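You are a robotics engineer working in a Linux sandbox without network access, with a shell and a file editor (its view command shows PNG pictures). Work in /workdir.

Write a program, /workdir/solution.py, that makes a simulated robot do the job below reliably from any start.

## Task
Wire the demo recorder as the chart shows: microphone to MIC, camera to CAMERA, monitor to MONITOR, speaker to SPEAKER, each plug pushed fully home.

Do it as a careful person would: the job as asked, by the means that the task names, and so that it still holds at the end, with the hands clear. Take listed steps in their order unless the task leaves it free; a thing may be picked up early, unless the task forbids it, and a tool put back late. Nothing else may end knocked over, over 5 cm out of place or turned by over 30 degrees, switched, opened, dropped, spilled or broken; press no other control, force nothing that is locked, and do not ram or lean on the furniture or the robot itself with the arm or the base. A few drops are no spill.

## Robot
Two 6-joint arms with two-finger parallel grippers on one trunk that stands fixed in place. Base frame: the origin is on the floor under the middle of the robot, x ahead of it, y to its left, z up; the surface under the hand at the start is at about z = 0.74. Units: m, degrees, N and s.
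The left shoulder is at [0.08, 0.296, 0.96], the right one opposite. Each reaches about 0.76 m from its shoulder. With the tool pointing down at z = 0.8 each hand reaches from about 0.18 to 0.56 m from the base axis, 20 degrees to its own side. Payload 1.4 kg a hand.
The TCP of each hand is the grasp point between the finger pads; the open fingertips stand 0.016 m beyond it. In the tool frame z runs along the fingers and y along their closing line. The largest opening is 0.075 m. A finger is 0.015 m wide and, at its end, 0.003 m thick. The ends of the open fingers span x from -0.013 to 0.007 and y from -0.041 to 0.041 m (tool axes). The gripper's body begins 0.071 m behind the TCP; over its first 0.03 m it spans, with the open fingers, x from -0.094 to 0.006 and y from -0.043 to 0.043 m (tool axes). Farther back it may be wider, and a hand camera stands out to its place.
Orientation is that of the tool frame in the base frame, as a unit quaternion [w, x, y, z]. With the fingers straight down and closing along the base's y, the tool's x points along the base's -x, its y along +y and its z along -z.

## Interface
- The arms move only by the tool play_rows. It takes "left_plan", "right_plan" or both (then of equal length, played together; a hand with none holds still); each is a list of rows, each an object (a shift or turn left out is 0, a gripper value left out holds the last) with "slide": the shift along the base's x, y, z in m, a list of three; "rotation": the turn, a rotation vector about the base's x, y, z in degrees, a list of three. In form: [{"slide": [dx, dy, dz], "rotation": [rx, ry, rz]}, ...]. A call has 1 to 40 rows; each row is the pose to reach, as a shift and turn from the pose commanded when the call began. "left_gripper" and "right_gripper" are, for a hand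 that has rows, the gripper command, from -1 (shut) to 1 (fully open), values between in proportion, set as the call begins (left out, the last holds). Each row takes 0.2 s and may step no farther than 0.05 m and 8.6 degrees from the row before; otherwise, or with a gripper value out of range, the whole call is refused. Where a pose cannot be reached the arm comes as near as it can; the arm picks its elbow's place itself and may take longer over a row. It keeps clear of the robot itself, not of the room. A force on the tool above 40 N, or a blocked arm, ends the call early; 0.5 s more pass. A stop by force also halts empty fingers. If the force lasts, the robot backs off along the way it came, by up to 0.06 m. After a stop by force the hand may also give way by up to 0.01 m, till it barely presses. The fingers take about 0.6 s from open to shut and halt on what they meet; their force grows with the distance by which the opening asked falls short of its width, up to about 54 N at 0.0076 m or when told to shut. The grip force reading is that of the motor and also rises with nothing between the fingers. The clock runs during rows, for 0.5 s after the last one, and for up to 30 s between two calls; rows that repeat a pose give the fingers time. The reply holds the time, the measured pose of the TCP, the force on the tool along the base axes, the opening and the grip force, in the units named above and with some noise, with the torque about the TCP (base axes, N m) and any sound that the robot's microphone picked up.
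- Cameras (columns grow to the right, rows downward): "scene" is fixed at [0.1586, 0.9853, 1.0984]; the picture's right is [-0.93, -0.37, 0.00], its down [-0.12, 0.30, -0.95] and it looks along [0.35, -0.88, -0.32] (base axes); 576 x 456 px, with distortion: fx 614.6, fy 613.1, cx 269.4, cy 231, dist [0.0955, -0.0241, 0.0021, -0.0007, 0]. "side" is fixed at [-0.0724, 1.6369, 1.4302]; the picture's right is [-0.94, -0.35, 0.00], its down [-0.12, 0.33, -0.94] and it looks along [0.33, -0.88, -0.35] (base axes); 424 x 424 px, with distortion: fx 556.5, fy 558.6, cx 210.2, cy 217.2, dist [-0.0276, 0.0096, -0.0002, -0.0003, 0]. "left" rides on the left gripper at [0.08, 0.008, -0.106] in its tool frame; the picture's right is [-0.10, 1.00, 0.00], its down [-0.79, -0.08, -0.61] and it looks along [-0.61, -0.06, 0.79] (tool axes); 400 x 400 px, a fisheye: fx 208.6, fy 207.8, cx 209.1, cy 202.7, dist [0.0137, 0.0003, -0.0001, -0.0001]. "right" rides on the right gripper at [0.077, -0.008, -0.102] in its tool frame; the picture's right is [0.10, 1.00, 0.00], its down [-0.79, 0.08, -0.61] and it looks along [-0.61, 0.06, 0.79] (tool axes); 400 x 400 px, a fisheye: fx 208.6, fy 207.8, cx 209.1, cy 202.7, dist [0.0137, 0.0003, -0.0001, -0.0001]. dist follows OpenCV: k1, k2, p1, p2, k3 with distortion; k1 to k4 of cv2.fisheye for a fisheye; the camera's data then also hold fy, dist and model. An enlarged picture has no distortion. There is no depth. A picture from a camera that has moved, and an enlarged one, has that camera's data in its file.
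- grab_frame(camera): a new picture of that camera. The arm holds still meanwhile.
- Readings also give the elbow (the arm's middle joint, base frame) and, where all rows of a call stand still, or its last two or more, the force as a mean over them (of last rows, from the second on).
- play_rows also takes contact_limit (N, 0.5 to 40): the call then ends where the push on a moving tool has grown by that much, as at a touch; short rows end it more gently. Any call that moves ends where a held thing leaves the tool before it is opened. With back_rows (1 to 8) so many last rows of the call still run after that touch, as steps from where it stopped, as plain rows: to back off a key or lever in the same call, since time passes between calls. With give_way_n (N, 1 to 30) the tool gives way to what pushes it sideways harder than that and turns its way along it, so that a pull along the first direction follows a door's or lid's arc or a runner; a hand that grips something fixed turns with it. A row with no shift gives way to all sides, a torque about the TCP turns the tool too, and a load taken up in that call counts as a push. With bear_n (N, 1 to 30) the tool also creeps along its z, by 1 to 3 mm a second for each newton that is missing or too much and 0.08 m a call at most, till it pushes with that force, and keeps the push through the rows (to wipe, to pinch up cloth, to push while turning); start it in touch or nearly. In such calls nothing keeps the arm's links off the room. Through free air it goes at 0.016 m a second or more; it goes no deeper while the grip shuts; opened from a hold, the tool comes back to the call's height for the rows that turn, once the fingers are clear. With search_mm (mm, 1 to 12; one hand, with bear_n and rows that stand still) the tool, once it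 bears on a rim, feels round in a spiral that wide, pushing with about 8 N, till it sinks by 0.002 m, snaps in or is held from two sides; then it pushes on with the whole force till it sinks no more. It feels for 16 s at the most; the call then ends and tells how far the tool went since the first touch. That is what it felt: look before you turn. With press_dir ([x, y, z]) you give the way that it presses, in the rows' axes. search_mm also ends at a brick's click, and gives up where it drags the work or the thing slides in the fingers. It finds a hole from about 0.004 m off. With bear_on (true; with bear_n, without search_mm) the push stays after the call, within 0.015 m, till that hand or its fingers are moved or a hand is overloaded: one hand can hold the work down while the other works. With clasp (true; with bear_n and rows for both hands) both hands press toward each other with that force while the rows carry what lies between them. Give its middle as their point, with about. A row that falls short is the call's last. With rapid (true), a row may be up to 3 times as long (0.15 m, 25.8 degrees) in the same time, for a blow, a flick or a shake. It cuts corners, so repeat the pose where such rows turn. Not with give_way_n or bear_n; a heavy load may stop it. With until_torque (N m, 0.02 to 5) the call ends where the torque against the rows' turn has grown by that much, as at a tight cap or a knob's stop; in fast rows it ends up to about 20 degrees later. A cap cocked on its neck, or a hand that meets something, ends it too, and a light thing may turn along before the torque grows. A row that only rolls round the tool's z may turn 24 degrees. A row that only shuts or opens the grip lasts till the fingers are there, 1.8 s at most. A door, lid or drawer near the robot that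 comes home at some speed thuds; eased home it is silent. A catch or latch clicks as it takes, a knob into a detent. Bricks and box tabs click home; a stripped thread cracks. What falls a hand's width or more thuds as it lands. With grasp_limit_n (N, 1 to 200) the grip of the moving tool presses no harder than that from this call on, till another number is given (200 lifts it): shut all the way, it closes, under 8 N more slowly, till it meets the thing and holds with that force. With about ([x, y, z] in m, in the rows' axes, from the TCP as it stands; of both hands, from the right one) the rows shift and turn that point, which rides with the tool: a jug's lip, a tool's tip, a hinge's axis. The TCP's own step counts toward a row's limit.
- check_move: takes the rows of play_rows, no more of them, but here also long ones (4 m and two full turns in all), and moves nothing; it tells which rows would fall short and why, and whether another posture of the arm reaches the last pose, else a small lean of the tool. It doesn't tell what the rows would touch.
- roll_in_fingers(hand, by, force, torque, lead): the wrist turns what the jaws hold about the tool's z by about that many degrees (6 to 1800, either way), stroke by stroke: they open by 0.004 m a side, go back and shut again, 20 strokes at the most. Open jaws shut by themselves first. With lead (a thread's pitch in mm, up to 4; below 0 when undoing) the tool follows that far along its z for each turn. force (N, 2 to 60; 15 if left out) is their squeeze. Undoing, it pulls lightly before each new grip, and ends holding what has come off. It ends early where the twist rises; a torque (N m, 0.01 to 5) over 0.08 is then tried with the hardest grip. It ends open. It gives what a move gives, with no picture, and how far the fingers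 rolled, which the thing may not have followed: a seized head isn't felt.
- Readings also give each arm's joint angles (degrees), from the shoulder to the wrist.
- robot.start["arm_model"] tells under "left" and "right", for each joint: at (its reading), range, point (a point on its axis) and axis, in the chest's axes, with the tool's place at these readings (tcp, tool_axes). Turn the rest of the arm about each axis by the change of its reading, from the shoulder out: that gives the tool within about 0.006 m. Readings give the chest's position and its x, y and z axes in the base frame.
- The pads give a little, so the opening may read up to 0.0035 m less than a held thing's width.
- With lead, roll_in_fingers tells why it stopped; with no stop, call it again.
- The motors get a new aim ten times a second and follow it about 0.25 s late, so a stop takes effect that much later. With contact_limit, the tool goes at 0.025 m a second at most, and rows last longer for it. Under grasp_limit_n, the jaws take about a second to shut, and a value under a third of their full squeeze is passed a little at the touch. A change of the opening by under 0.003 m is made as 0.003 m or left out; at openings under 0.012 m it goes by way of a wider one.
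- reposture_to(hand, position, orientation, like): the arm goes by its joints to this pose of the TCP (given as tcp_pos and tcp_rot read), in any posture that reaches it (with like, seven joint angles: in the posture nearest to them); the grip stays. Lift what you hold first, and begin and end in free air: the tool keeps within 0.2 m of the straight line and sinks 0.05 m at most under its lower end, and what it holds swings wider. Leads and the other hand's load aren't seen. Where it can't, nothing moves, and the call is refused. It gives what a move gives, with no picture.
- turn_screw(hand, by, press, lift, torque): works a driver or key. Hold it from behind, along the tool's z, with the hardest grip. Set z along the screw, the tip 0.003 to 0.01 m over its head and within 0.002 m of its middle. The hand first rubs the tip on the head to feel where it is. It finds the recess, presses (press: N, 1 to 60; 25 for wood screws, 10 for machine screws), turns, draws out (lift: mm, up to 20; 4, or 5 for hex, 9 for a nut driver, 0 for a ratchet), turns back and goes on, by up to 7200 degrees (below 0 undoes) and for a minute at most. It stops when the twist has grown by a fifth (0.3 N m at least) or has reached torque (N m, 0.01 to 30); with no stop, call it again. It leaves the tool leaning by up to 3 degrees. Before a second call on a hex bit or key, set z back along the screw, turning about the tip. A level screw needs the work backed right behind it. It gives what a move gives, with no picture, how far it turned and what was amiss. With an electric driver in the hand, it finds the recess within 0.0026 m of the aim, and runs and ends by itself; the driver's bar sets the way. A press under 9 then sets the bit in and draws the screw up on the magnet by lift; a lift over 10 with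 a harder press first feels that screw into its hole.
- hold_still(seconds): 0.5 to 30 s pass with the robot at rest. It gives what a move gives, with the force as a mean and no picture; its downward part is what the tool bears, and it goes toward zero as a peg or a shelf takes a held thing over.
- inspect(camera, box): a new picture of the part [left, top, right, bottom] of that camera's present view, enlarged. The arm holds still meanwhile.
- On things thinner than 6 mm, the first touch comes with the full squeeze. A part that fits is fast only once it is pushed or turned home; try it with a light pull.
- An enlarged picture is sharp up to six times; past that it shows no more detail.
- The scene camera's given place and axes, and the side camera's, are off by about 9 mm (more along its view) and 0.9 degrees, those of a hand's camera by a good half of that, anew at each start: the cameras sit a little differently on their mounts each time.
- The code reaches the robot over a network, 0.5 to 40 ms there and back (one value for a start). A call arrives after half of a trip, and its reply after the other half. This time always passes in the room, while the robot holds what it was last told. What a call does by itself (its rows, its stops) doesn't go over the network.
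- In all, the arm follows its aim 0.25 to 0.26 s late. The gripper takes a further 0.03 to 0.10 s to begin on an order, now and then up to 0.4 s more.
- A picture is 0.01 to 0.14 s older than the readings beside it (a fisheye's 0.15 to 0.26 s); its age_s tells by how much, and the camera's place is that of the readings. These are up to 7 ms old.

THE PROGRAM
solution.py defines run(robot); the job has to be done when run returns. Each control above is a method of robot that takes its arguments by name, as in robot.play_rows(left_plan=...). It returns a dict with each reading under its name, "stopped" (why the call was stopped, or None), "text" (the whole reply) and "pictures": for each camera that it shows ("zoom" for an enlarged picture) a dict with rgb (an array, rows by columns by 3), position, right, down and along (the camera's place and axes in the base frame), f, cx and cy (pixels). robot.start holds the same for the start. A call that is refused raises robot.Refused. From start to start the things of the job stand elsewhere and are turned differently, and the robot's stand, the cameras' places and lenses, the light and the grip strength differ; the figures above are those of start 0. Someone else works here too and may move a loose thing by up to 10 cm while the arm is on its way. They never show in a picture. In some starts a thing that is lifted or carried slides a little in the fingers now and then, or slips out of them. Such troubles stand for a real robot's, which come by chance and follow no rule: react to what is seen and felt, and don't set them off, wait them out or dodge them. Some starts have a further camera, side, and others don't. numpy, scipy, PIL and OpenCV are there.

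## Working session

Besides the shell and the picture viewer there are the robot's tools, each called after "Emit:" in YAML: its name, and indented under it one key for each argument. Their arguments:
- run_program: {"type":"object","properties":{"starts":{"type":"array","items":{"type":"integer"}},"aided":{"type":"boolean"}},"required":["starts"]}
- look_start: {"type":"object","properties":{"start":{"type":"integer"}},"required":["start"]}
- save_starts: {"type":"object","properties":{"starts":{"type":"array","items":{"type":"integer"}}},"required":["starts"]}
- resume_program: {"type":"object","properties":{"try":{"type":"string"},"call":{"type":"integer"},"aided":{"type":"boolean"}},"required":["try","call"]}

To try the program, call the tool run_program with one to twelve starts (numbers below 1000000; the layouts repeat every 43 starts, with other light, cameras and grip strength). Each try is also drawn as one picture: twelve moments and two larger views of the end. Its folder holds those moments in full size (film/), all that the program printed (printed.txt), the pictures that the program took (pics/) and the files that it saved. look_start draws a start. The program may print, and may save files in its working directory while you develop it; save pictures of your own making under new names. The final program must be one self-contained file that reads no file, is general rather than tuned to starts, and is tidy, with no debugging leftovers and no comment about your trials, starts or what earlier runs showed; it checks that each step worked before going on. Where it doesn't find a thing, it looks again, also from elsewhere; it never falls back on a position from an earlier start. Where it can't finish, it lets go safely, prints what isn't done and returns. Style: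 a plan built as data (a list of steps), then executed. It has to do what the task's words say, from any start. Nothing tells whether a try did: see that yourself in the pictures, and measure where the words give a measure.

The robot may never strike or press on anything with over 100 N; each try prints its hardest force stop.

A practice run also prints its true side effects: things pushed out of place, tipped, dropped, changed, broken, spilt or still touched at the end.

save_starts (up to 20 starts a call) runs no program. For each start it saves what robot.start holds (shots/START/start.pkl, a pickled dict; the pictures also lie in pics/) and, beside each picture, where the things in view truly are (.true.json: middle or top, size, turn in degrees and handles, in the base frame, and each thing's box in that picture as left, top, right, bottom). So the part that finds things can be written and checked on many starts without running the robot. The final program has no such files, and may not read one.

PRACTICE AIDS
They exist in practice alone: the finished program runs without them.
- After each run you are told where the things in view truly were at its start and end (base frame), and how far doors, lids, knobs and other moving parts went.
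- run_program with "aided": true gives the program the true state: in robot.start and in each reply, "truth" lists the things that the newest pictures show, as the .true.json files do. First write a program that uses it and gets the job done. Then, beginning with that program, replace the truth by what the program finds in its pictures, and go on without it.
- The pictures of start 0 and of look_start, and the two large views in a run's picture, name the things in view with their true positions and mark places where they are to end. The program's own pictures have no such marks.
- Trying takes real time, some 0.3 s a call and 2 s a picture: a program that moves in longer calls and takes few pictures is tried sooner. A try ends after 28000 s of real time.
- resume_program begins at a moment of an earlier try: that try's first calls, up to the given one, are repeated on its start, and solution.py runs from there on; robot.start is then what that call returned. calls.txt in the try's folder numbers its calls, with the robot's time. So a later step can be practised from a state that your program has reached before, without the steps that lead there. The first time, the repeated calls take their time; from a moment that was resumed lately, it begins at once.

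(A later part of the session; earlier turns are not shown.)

View /workdir/out/m1.png

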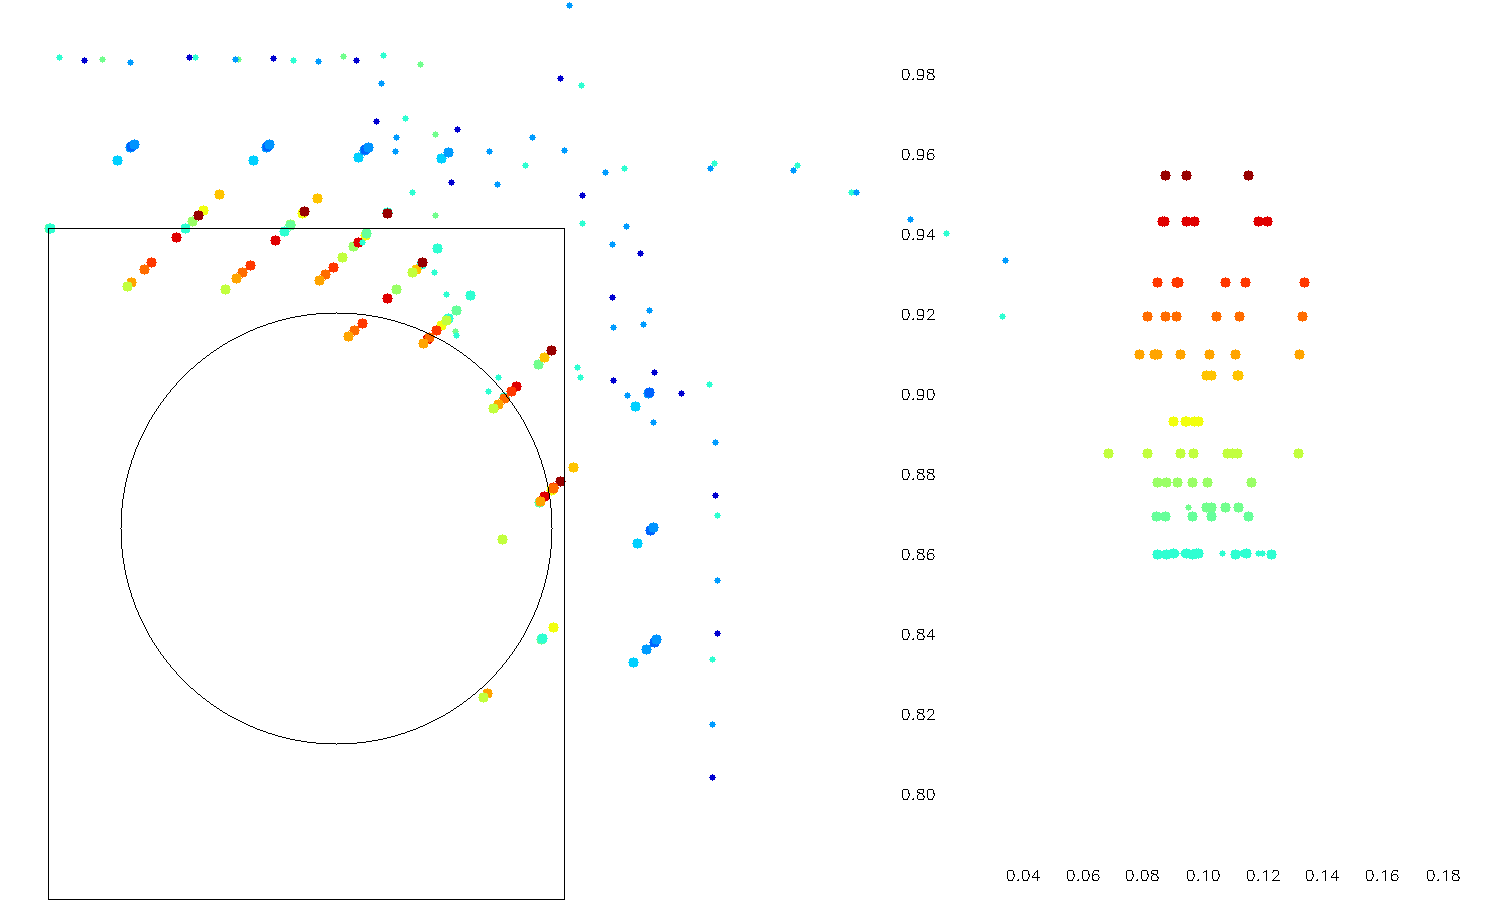

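```bash
cd /workdir && ls && wc -l src/*.py && cat src/a_geometry.py
```

```text
dev
out
pics
runs
shots
solution.py
src
src_v1
src_v2
src_v3
src_v4
src_v5
src_v6
src_v7
src_v8
start0
tools
  213 src/a_geometry.py
  152 src/b_panels.py
  367 src/c_arm.py
  183 src/d_plugs.py
  580 src/e_job.py
   15 src/z_run.py
 1510 total
"""Wires the demo recorder: four leads, eight plugs, each pushed home by the nearer arm.

All planning is done in the row frame: its origin lies on the bench under the middle of the recorder's
panel, x points into the devices, y to the left and z up. Lengths are in metres, headings in degrees.
Each arm learns where it truly is in that frame from the lettering on the panels.
"""
import functools
import itertools
from collections import Counter, namedtuple
from contextlib import suppress

import cv2
import numpy as np
from PIL import Image, ImageDraw, ImageFont
from scipy.spatial.transform import Rotation

BENCH_HEIGHT = 0.74
SOCKET_HEIGHT = 0.04
BENCH_EDGE, BENCH_SIDE = -0.205, 0.6
# Boxes round the devices: their cases, the microphone, camera, monitor and speaker on them, and the chart behind.
FIXTURES = [((0, 0.125), (-0.298, 0.293), (0, 0.069)), ((0.068, 0.12), (0.238, 0.272), (0, 0.26)),
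            ((0.052, 0.145), (0.14, 0.192), (0, 0.18)), ((0.055, 0.125), (-0.295, -0.115), (0, 0.15)),
            ((0.15, 0.35), (-0.25, 0.25), (0, 0.28))]
DEG = np.pi / 180


class Trouble(Exception):
    """A step did not work out."""


class Cramped(Trouble):
    """A cable lies where the fingers have to go."""


class Missed(Trouble):
    """The plug is still well held, but has not found its socket."""


# ---------------------------------------------------------------- geometry

def pose(position=(0, 0, 0), turn=(0, 0, 0)):
    """Rigid transform from a position and a rotation vector or matrix."""
    result = np.eye(4)
    turn = np.asarray(turn, float)
    result[:3, :3] = turn if turn.ndim == 2 else cv2.Rodrigues(turn)[0]
    result[:3, 3] = position
    return result


def inverse(frame):
    return pose(-frame[:3, 3] @ frame[:3, :3], frame[:3, :3].T)


def apply(frame, points):
    return np.asarray(points) @ frame[:3, :3].T + frame[:3, 3]


def gap(goal, now):
    """Shift and rotation vector that lead from one pose to another, in their common axes."""
    return np.r_[goal[:3, 3] - now[:3, 3], Rotation.from_matrix(goal[:3, :3] @ now[:3, :3].T).as_rotvec()]


def level(x, y, z, heading):
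    return pose((x, y, z), (0, 0, heading * DEG))


def heading_of(frame):
    return np.arctan2(frame[1, 0], frame[0, 0]) / DEG


def wrap(degrees):
    return (degrees + 180) % 360 - 180


def unit(vectors):
    return vectors / np.linalg.norm(vectors, axis=-1, keepdims=True)


def corners(xs, ys, zs):
    return np.array([(x, y, z) for x in xs for y in ys for z in zs], float)


def distance_to(boxes, points):
    """Least distance from the points to the boxes, below zero inside one."""
    boxes = np.asarray(boxes)
    outside = np.maximum(boxes[..., 0] - points[:, None], points[:, None] - boxes[..., 1])
    return (np.linalg.norm(np.maximum(outside, 0), axis=2) + np.minimum(outside.max(2), 0)).min()


def fit(residual, prior, covariance, start=None, outlier=3.0, rounds=8):
    """Robust Gauss-Newton fit of whitened residuals under a Gaussian prior: estimate and its covariance."""
    root = np.linalg.cholesky(covariance)
    now = np.zeros(len(prior)) if start is None else np.linalg.solve(root, start - prior)
    for turn in range(rounds):
        error = residual(prior + root @ now)
        slope = np.array([residual(prior + root @ now + 1e-3 * column) - error for column in root.T]).T / 1e-3
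        weight = 1 / (1 + (error / max(outlier, 2.5 * np.median(np.abs(error)))) ** 2)
        normal = slope.T @ (weight[:, None] * slope) + np.eye(len(prior))
        step = np.linalg.solve(normal, slope.T @ (weight * error) + now)
        now -= step
        if step @ normal @ step < 0.02:
            break
    return prior + root @ now, root @ np.linalg.inv(normal) @ root.T


class View:
    """A picture with its lens; `read` is the camera's pose as reported, `frame` the best known one."""

    def __init__(self, picture):
        self.rgb = np.asarray(picture["rgb"], np.float32)
        left, _, right = np.linalg.svd(np.array([picture["right"], picture["down"], picture["along"]], float).T)
        self.read = self.frame = pose(picture["position"], left @ right)
        self.focal = np.array([picture["f"], picture.get("fy", picture["f"])])
        self.centre = np.array([picture["cx"], picture["cy"]]) - 0.5
        self.size = np.array(self.rgb.shape[1::-1])
        self.model = picture.get("model")
        self.dist = picture.get("dist")

    def local(self, points):
        return (np.asarray(points) - self.frame[:3, 3]) @ self.frame[:3, :3]

    def pixels(self, local):
        k = self.dist
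        if self.model == "fisheye":
            radius = np.hypot(local[..., 0], local[..., 1]) + 1e-12
            angle = np.arctan2(radius, local[..., 2])
            bent = angle * np.polyval([k[3], k[2], k[1], k[0], 1], np.minimum(angle, 1.6) ** 2)
            flat = local[..., :2] * (bent / radius)[..., None]
        else:
            flat = local[..., :2] / np.maximum(local[..., 2:], 1e-4)
            if self.model:
                flat = flat * np.polyval([k[4], k[1], k[0], 1], np.minimum((flat ** 2).sum(-1), 1))[..., None]
        return flat * self.focal + self.centre

    def project(self, points):
        return self.pixels(self.local(points))

    def sees(self, points, margin=3):
        pixels = self.project(points)
        inside = ((pixels > margin) & (pixels < self.size - 1 - margin)).all(-1)
        if self.model == "fisheye":
            inside &= np.linalg.norm(pixels - self.size / 2, axis=-1) < 0.52 * self.size[0]
        return inside

    def sample(self, points, image=None):
        pixels = np.float32(self.project(points))
        return cv2.remap(self.rgb if image is None else image, pixels[..., 0], pixels[..., 1], cv2.INTER_LINEAR)

    def cover(self, solids):
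        """Mask of the pixels that these convex solids (arrays of corner points) cover."""
        mask = np.zeros(self.rgb.shape[:2], np.uint8)
        for solid in solids:
            local = self.local(solid)
            if self.model != "fisheye":
                local = local[local[:, 2] > 0.005]
            if len(local) > 2:
                outline = cv2.convexHull(np.int32(np.clip(self.pixels(local), -3000, 3000) * 8))
                cv2.fillConvexPoly(mask, outline, 1, shift=3)
        return mask > 0


class Chain:
    """Kinematics of one arm as its motors see it; joint angles in radians."""

    def __init__(self, model, chest):
        self.used = [k for k, axis in enumerate(model["axis"]) if np.any(axis)]
        self.rest = np.array(model["at"])[self.used] * DEG
        self.limits = np.array(model["range"])[self.used] * DEG
        self.points = apply(chest, model["point"])[self.used]
        self.axes = unit(np.array(model["axis"])[self.used]) @ chest[:3, :3].T
        left, _, right = np.linalg.svd(np.array(model["tool_axes"]).T)
        self.tool = chest @ pose(model["tcp"], left @ right)

    def forward(self, joints):
        """Pose of the tool, and a point on each joint's axis with its direction."""
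        frame, points, axes = np.eye(4), [], []
        for point, axis, angle in zip(self.points, self.axes, joints - self.rest):
            points.append(frame[:3, :3] @ point + frame[:3, 3])
            axes.append(frame[:3, :3] @ axis)
            turn = cv2.Rodrigues(axis * angle)[0]
            frame = frame @ pose(point - turn @ point, turn)
        return frame @ self.tool, np.array(points), np.array(axes)

    def facing(self, point):
        """A plain posture that is turned toward a point."""
        (x, y), (x0, y0) = point[:2] - self.points[0, :2], self.tool[:2, 3] - self.points[0, :2]
        turn = np.arctan2(x0 * y - y0 * x, x0 * x + y0 * y)
        return np.r_[self.rest[0] + turn * self.axes[0, 2], self.rest[1:5], 0]

    def solve(self, goal, joints):
        """Joint angles nearest to the goal, and by how much (m) they miss it."""
        for _ in range(40):
            tool, points, axes = self.forward(joints)
            error = gap(goal, tool) * [1, 1, 1, 0.2, 0.2, 0.2]
            if np.linalg.norm(error) < 2e-5:
                break
            slope = np.vstack([np.cross(axes, tool[:3, 3] - points).T, 0.2 * axes.T])
            step = np.linalg.solve(slope.T @ slope + (2e-5 + error @ error) * np.eye(6), slope.T @ error)
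            moved = np.clip(joints + step / max(1, np.abs(step).max() / 0.4), *self.limits.T)
            if np.abs(moved - joints).max() < 2e-5:
                break
            joints = moved
        return joints, np.linalg.norm(error)

    def load(self, joints):
        """Rough torque of gravity on each joint."""
        tool, points, axes = self.forward(joints)
        masses = ((1, points[1:3].mean(0), 1.2), (2, points[2:4].mean(0), 1.0), (3, points[4], 0.4),
                  (4, points[5], 0.35), (5, apply(tool, (-0.035, 0, -0.1)), 0.7))
        torque = np.zeros(6)
        for last, place, mass in masses:
            torque[:last + 1] += 9.81 * mass * np.cross(place - points, axes)[:last + 1, 2]
        return torque
```

```bash
cd /workdir && cat src/c_arm.py
```

```text
# ---------------------------------------------------------------- an arm, its camera and its calibration

FULL_OPENING = 0.075
TILT = 32
# The grip frame sits where the fingertips hold a plug, x along the plug; the tool leans forward over it.
TOOL_IN_GRIP = pose(turn=(0, -TILT * DEG, 0)) @ pose(turn=np.diag([-1.0, 1, -1])) @ pose((0, 0, -0.012))
GRIP_IN_TOOL = inverse(TOOL_IN_GRIP)
FRICTION = np.array([0.37, 0.38, 0.36, 0.63, 0.63, 0.6]) * DEG
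FRICTION_PER_LOAD = 0.1 * DEG
STIFFNESS = np.array([80, 80, 80, 10, 10, 10])
STAND_TOP = ((-0.3, 0.155), (-0.425, 0.425), (0, 0.83))
FINGERTIP = np.array([0.005, 0.0015, 0.016])
# Changes to a pose that can't be taken, least first: ahead, up, share of the turn to the arm's own heading, pitch.
LEEWAY = sorted(itertools.product((0, 0.015, 0.03, 0.045, -0.03, -0.06), (0, 0.025, 0.05), (0, 0.2, 0.5, 1),
                                  (0, -8, -16, -28, 12, 24, 40, 56)),
                key=lambda change: np.abs(change) @ (35, 45, 3, 0.06))

# Calibration: stand (shift, turn), joint offsets, joint sag, camera mount (shift, turn), play (shift, turn).
STAND, OFFSETS, SAG, MOUNT, PLAY = (slice(k, k + 6) for k in range(0, 30, 6))
CALIBRATION_MEAN = np.r_[np.zeros(12), np.array([0, 0.04, 0.04, 0.6, 0.3, 0]) * DEG, np.zeros(12)]
CALIBRATION_SPREAD = np.r_[0.03, 0.03, 0.008, np.array([1.0, 1.2, 4]) * DEG,
                           np.array([0.1, 1.5, 1.5, 2.5, 2.5, 2.5]) * DEG,
                           np.array([0.01, 0.08, 0.08, 0.4, 0.7, 0.01]) * DEG,
                           0.005, 0.005, 0.01, np.full(3, 0.55 * DEG),
                           np.full(3, 0.0008), np.full(3, 0.25 * DEG)]
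BENT_SPREAD = np.r_[np.full(3, 0.005), np.full(3, 1.5 * DEG)]


def grip_pose(x, y, z, heading, pitch=0, roll=0):
    """A pose of the grip frame; a positive pitch lifts its nose."""
    return pose((x, y, z), Rotation.from_euler("ZYX", (heading, -pitch, roll), degrees=True).as_matrix())


def hand_solids(opening, margin):
    """Convex solids, in the tool frame, that enclose the fingers and the gripper's body."""
    inner = opening / 2 - margin
    sections = ((0.016 + margin, -0.0055, 0.0065, 0.003), (-0.023, -0.043, 0.007, 0.016),
                (-0.037, -0.062, 0.007, 0.022), (-0.048, -0.095, 0.007, 0.026), (-0.07, -0.095, 0.007, 0.03))
    rings = [corners((front - margin, back + margin), (inner, inner + thickness + 2 * margin), (z,))
             for z, front, back, thickness in sections]
    fingers = [np.vstack(pair) * (1, side, 1) for side in (1, -1) for pair in zip(rings, rings[1:])]
    slices = np.linspace(-0.06, 0.06, 5)
    return fingers + [corners((-0.094, 0.012 + margin), ys, (-0.2, -0.062 + margin)) for ys in zip(slices, slices[1:])]


@functools.lru_cache(None)
def hand_points(opening):
    """Points all over the hand, its wrist and its camera, in the tool frame."""
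    solids = hand_solids(opening, 0.0)[:8] + [corners((-0.094, 0.006), (-0.045, 0.045), (-0.1, -0.062)),
                                              corners((-0.08, -0.008), (-0.036, 0.036), (-0.24, -0.1)),
                                              corners((0.065, 0.1), (-0.025, 0.025), (-0.125, -0.09))]
    shares = np.linspace(0, 1, 5)[:, None, None, None]
    points = [(solid[:, None] * shares + solid * (1 - shares)).reshape(-1, 3) for solid in solids]
    points = np.vstack(points)
    return points[np.unique(np.round(points / 0.008), axis=0, return_index=True)[1]]


def find_fingertip(view, tool, opening, side):
    """Pixel of one fingertip in an enlarged picture that shows it against the bench, or None."""
    tip = apply(tool, (FINGERTIP + (0, opening / 2, 0)) * (1, side, 1))
    outward = unit(view.project(tip + 0.01 * tool[:3, 2]) - view.project(tip))
    image = cv2.GaussianBlur(view.rgb, (0, 0), 1.2)
    reach = np.dstack(np.meshgrid(*map(np.arange, view.size))) @ outward
    bench = np.median(image[reach > np.percentile(reach, 70), 0])
    dark = cv2.morphologyEx(np.uint8(image[..., 0] < 0.62 * bench), cv2.MORPH_OPEN, np.ones((3, 3)))
    count, labels = cv2.connectedComponents(dark)
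    sizes = np.bincount(labels[reach < np.percentile(reach, 25)], minlength=count)[1:]
    if not sizes.size or not 0.03 < (labels == 1 + sizes.argmax()).mean() < 0.6:
        return None
    finger = labels == 1 + sizes.argmax()
    millimetre = view.focal[0] * 0.001 / view.local(tip)[2]
    end = reach[finger].max()
    nose = np.argwhere(finger & (reach > end - 1.5 * millimetre))[:, ::-1]
    if nose.min() < 3 or nose.max() > view.size[0] - 4 or np.ptp(nose[:, 0]) > 7 * millimetre:
        return None
    middle = nose.mean(0)
    return middle + outward * (end - middle @ outward)


class Arm:
    """One arm: where it truly is in the row frame, how to get it somewhere, and what its camera sees."""

    def __init__(self, robot, readings, name, obstacles):
        self.robot, self.readings, self.name, self.obstacles = robot, readings, name, obstacles
        self.side = 1 if name == "left" else -1
        self.chain = Chain(readings["arm_model"][name],
                           pose(readings["chest position"], np.array(readings["chest axes"]).T))
        self.row = np.eye(4)
        self.state, self.covariance = CALIBRATION_MEAN.copy(), np.diag(CALIBRATION_SPREAD ** 2)
        self.camera = inverse(self.tool_read) @ View(readings["pictures"][name]).read
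        self.aim, self.lead, self.sag = self.joints, np.zeros(6), np.zeros(6)
        self.heard_snap = False

    # -- readings

    def reading(self, what):
        return np.array(self.readings[f"{self.name}_{what}"], float)

    @property
    def opening(self):
        return float(self.reading("width"))

    @property
    def tool_read(self):
        return pose(self.reading("tcp_pos"), Rotation.from_quat(np.roll(self.reading("tcp_rot"), -1)).as_matrix())

    @property
    def joints(self):
        return self.chain.solve(self.tool_read, self.reading("joint angles")[self.chain.used] * DEG)[0]

    @property
    def grip(self):
        """True pose of the grip frame."""
        return self.model(self.joints)(self.state) @ GRIP_IN_TOOL

    # -- calibration

    def model(self, joints):
        """The true pose of the tool at these joint readings, as a function of the calibration."""
        load, shoulder = self.chain.load(joints), pose(self.chain.points[0])
        before, after = inverse(self.row) @ shoulder, inverse(shoulder)

        def tool(state):
            bent = self.chain.forward(joints + state[OFFSETS] + state[SAG] * load)[0]
            return before @ pose(*state[STAND].reshape(2, 3)) @ after @ bent @ pose(*state[PLAY].reshape(2, 3))
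        return tool

    def mount(self, state):
        """Pose of the camera in the tool frame."""
        return self.camera @ pose(*state[MOUNT].reshape(2, 3))

    def camera_model(self, view):
        joints = self.chain.solve(view.read @ inverse(self.camera), self.joints)[0]
        tool = self.model(joints)
        return lambda state: tool(state) @ self.mount(state)

    def forget_play(self, before):
        """After a move the play in the joints has settled anew, the more so the longer the move was."""
        step = gap(self.tool_read, before)
        keep = np.ones(len(self.state))
        keep[PLAY] = 0.93 * np.exp(-np.linalg.norm(step[:3]) / 0.15 - np.linalg.norm(step[3:]) / 0.7)
        self.state = self.state * keep
        self.covariance = self.covariance * np.outer(keep, keep) + np.diag((1 - keep ** 2) * CALIBRATION_SPREAD ** 2)

    def register(self, view, search=0.005, least=4, bent=False):
        """Refines the calibration on the lettering in a picture; True if enough of that was seen.

        An arm that pushes, or is stretched far, may be `bent` well beyond its usual play.
        """
        camera, state, prior = self.camera_model(view), self.state.copy(), self.covariance.copy()
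        prior[PLAY, PLAY] += bent * np.diag(BENT_SPREAD ** 2)
        view.frame = camera(state)
        hidden = self.hidden(view, 0.0)
        if search > 0.008:
            state[:3] -= self.row[:3, :3] @ common_shift(view, search, hidden)[1]
        for radius in (0.012, 0.007, 0.004) if search > 0.008 else (search,):
            view.frame = camera(state)
            found = sight_marks(view, radius, hidden)
            if len(found) < least:
                break
            state, covariance = fit(lambda trial: sighting_errors(camera(trial), found).ravel(),
                                    self.state, prior, state)
        agreed = (np.linalg.norm(sighting_errors(camera(state), found), axis=1) < 3).sum() if found else 0
        good = agreed >= max(least, 0.6 * len(found))
        if good:
            self.state, self.covariance = state, covariance
        view.frame = camera(self.state)
        return good

    def locate(self, search=0.005):
        """Takes a picture to make sure of where the hand is; True if the lettering told that."""
        view = self.look()
        return self.register(view, search) or self.register(view, 0.03, 9, bent=True)

    def grip_under_load(self, search):
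        """Pose of the grip while it pushes and the arm bends, from a picture; None if too little is seen."""
        saved = self.state, self.covariance
        grip = self.grip if self.register(self.look(), search, bent=True) else None
        self.state, self.covariance = saved
        return grip

    def calibrate_fingertips(self):
        """Refines the camera's mount on the two open fingertips; True if both were seen where they can be."""
        found = []
        for side in (1, -1):
            tip = (FINGERTIP + (0, self.opening / 2, 0)) * (1, side, 1)
            view = self.zoom(apply(self.grip @ TOOL_IN_GRIP, tip), 0.024)
            pixel = find_fingertip(view, view.frame @ inverse(self.mount(self.state)), self.opening, side)
            if pixel is None:
                return False
            found.append(Sighting(tip, unit(np.r_[(pixel - view.centre) / view.focal, 1]), 0.002))
        state, covariance = fit(lambda trial: sighting_errors(self.mount(trial), found).ravel(),
                                self.state, self.covariance, outlier=100)
        change = (state - self.state)[MOUNT]
        if change @ np.linalg.solve(self.covariance[MOUNT, MOUNT], change) > 30:
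            return False
        self.state, self.covariance = state, covariance
        return True

    # -- pictures

    def placed(self, picture):
        view = View(picture)
        view.frame = self.camera_model(view)(self.state)
        return view

    def look(self):
        return self.placed(self.robot.grab_frame(camera=self.name)["pictures"][self.name])

    def zoom(self, point, radius):
        """An enlarged picture of a ball about a point."""
        lens = View(self.readings["pictures"][self.name])
        lens.frame = self.grip @ TOOL_IN_GRIP @ self.mount(self.state)
        half = np.clip(lens.focal[0] * radius / np.linalg.norm(lens.local(point)), 24, 120)
        x, y = np.clip(lens.project(point), half + 1, lens.size - half - 1)
        box = [int(round(edge)) for edge in (x - half, y - half, x + half, y + half)]
        return self.placed(self.robot.inspect(camera=self.name, box=box)["pictures"]["zoom"])

    def hidden(self, view, margin):
        """Mask of the pixels that the hand itself covers in its own picture."""
        tool = view.frame @ inverse(self.mount(self.state))
        return view.cover(apply(tool, solid) for solid in hand_solids(self.opening, margin))

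    # -- motion

    def joints_for(self, grip, joints):
        """Joint readings, near to these, at which the grip truly has this pose, and by how much (m) they miss it."""
        for _ in range(2):
            error = inverse(self.model(joints)(self.state) @ inverse(self.chain.forward(joints)[0]))
            joints, miss = self.chain.solve(error @ grip @ TOOL_IN_GRIP, joints)
        return joints, miss

    def command(self, call, **arguments):
        before = self.tool_read
        reply = call(**arguments)
        self.readings.update({key: value for key, value in reply.items() if key != "pictures"})
        self.forget_play(before)
        return reply

    def play(self, rows, opening=None, **options):
        if opening is not None:
            options[f"{self.name}_gripper"] = float(np.clip(2 * opening / FULL_OPENING - 1, -1, 1))
        plan = [{"slide": row[:3].tolist(), "rotation": (row[3:] / DEG).tolist()} for row in rows]
        return self.command(self.robot.play_rows, **{f"{self.name}_plan": plan}, **options)

    def follow(self, targets, rest=2, **options):
        """Sends the motors through these aims (joint angles), with what the arm sags added."""
        aims = [self.chain.forward(self.aim)[0]]
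        for target in targets:
            before, self.aim = self.aim, target + self.sag
            step = gap(self.chain.forward(self.aim)[0], aims[-1])
            parts = int(max(np.linalg.norm(step[:3]) / 0.042, np.linalg.norm(step[3:]) / (7.8 * DEG))) + 1
            aims += [self.chain.forward(aim)[0] for aim in np.linspace(before, self.aim, parts + 1)[1:]]
        aims += aims[-1:] * rest
        while len(aims) > 1:
            count = next((k for k in range(2, len(aims)) if k > 40
                          or np.linalg.norm(gap(aims[k], aims[0])[3:]) > 150 * DEG), len(aims))
            reply = self.play([gap(goal, aims[0]) for goal in aims[1:count]], **options)
            self.heard_snap |= "snap" in reply["text"]
            if reply["stopped"] or "out of reach" in reply["text"]:
                self.aim, self.lead = self.joints, np.zeros(6)
                raise Trouble(f"the {self.name} arm was stopped: {reply['stopped'] or 'out of reach'}")
            aims = aims[count - 1:]

    def led(self, path):
        """Aims for a list of joint readings: each joint is led by its friction in the way that it moves."""
        anchor, aims = self.joints, []
        friction = FRICTION + FRICTION_PER_LOAD * np.abs(self.chain.load(path[-1]))
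        for joints in path:
            moving = np.abs(joints - anchor) > 0.08 * DEG
            self.lead = np.where(moving, np.sign(joints - anchor) * friction, self.lead)
            anchor = np.where(moving, joints, anchor)
            aims.append(anchor + self.lead)
        return aims

    def drive(self, path, touching=False, **options):
        """Follows a list of joint readings; where it ends in free air, it notes how much the arm sags there."""
        self.follow(self.led(path), **options)
        if not touching and np.abs(self.joints - path[-1]).max() < 3 * DEG:
            self.sag = self.sag + 0.85 * (path[-1] - self.joints)

    def strain(self, point, force):
        """How far the aim has to lie beyond the joints for this force (row frame) at a point of the hand."""
        _, points, axes = self.chain.forward(self.joints)
        to_read = self.tool_read @ GRIP_IN_TOOL @ inverse(self.grip)
        return np.cross(axes, apply(to_read, point) - points) @ to_read[:3, :3] @ force / STIFFNESS

    def relax(self):
        self.follow([self.joints])
        self.lead = np.zeros(6)

    def azimuth(self, point):
        """The heading from the shoulder to a point."""
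        aside = np.asarray(point)[:2] - apply(inverse(self.row), self.chain.points[0])[:2]
        return np.arctan2(aside[1], aside[0]) / DEG

    def numbers(self, grip):
        """The arguments of grip_pose for a pose, with the heading that lies within the wrist's half turn."""
        heading, dip, roll = Rotation.from_matrix(grip[:3, :3]).as_euler("ZYX", degrees=True)
        ahead = self.azimuth(grip[:3, 3])
        return np.r_[grip[:3, 3], ahead + wrap(heading - ahead), -dip, roll]

    def clearance(self, grip, opening):
        """Distance from the hand to the devices and the plugs in them."""
        return distance_to(self.obstacles, apply(grip @ TOOL_IN_GRIP, hand_points(round(opening, 3))))

    def reach(self, grip, near=None, spare=0.0):
        """Joint readings for a pose, or None if the arm can't take it with so much (m) to spare."""
        joints, miss = self.joints_for(grip, self.chain.facing(apply(self.row, grip[:3, 3])) if near is None else near)
        tool = self.chain.forward(joints)[0]
        camera = apply(tool, self.camera[:3, 3])
        free = min(distance_to([STAND_TOP], camera[None]) - 0.033, distance_to([STAND_TOP], tool[None, :3, 3]) - 0.055,
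                   np.linalg.norm((camera - self.chain.points[0])[:2]) - 0.09,
                   0.3 * (np.minimum(joints - self.chain.limits[:, 0], self.chain.limits[:, 1] - joints).min() - DEG),
                   0.1 * (joints[2] - 20 * DEG))
        return joints if miss < 0.0005 and free > spare else None

    def nearest(self, x, y, z, heading, pitch, opening=FULL_OPENING):
        """The free pose that the arm can take with the least change from the one wished for."""
        turn = wrap(self.azimuth((x, y)) - heading)
        for ahead, up, share, lean in LEEWAY:
            grip = grip_pose(x + ahead, y, z + up, heading + share * turn, pitch + lean)
            if self.clearance(grip, opening) > 0.008 and self.reach(grip, spare=0.003) is not None:
                return grip
        raise Trouble(f"the {self.name} arm can't get there")

    def route(self, goals, stride=0.024, margin=0.012):
        """Joint readings along straight lines through these poses, eased at the end; None if the way is not free."""
        stops, opening = [self.numbers(self.grip)], self.opening
        margin = min(margin, *(self.clearance(grip, opening) - 0.002 for grip in (self.grip, goals[-1])))
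        for goal in map(self.numbers, goals):
            length = max(np.linalg.norm((goal - stops[-1])[:3]), 0.27 * DEG * np.linalg.norm((goal - stops[-1])[3:]))
            stops += list(np.linspace(stops[-1], goal, int(length / stride) + 2)[1:])
        if length > 0.008:
            stops[-1:] = [stops[-2] + share * (stops[-1] - stops[-2]) for share in (0.6, 0.9, 1)]
        path = [self.joints]
        for stop in stops[1:]:
            grip = grip_pose(*stop)
            path.append(self.reach(grip, path[-1], -0.002) if self.clearance(grip, opening) > margin else None)
            if path[-1] is None:
                return None
        return path[1:]

    def go(self, *goals, stride=0.024, **options):
        path = self.route(goals, stride)
        if path is None:
            raise Trouble("the way is not free")
        self.drive(path, **options)

    def travel(self, goal, **options):
        """Goes to a pose by way of the free air over the bench."""
        start, end = self.numbers(self.grip), self.numbers(goal)
        middle = (start + end) / 2
        detours = [[], *([np.r_[x, middle[1:4], pitch, 0]] for x, pitch in ((-0.13, -20), (-0.08, -10))),
                   *([np.r_[x, stop[1:4], pitch, 0] for stop in (start, end)] for x, pitch in ((-0.13, -20), (-0.06, -30)))]
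        for height, vias in itertools.product((0.075, 0.11, 0.16, 0.21), detours):
            stops = [np.r_[stop[:2], max(stop[2], height), stop[3:]] for stop in (start, *vias, end)]
            path = self.route([grip_pose(*stop) for stop in stops[int(start[2] >= height):]]
                              + [goal] * int(end[2] < height))
            if path is not None:
                return self.drive(path, **options)
        raise Trouble("no way leads there")

    def set_opening(self, opening, **options):
        self.play([np.zeros(6)] * 4, opening, **options)
```

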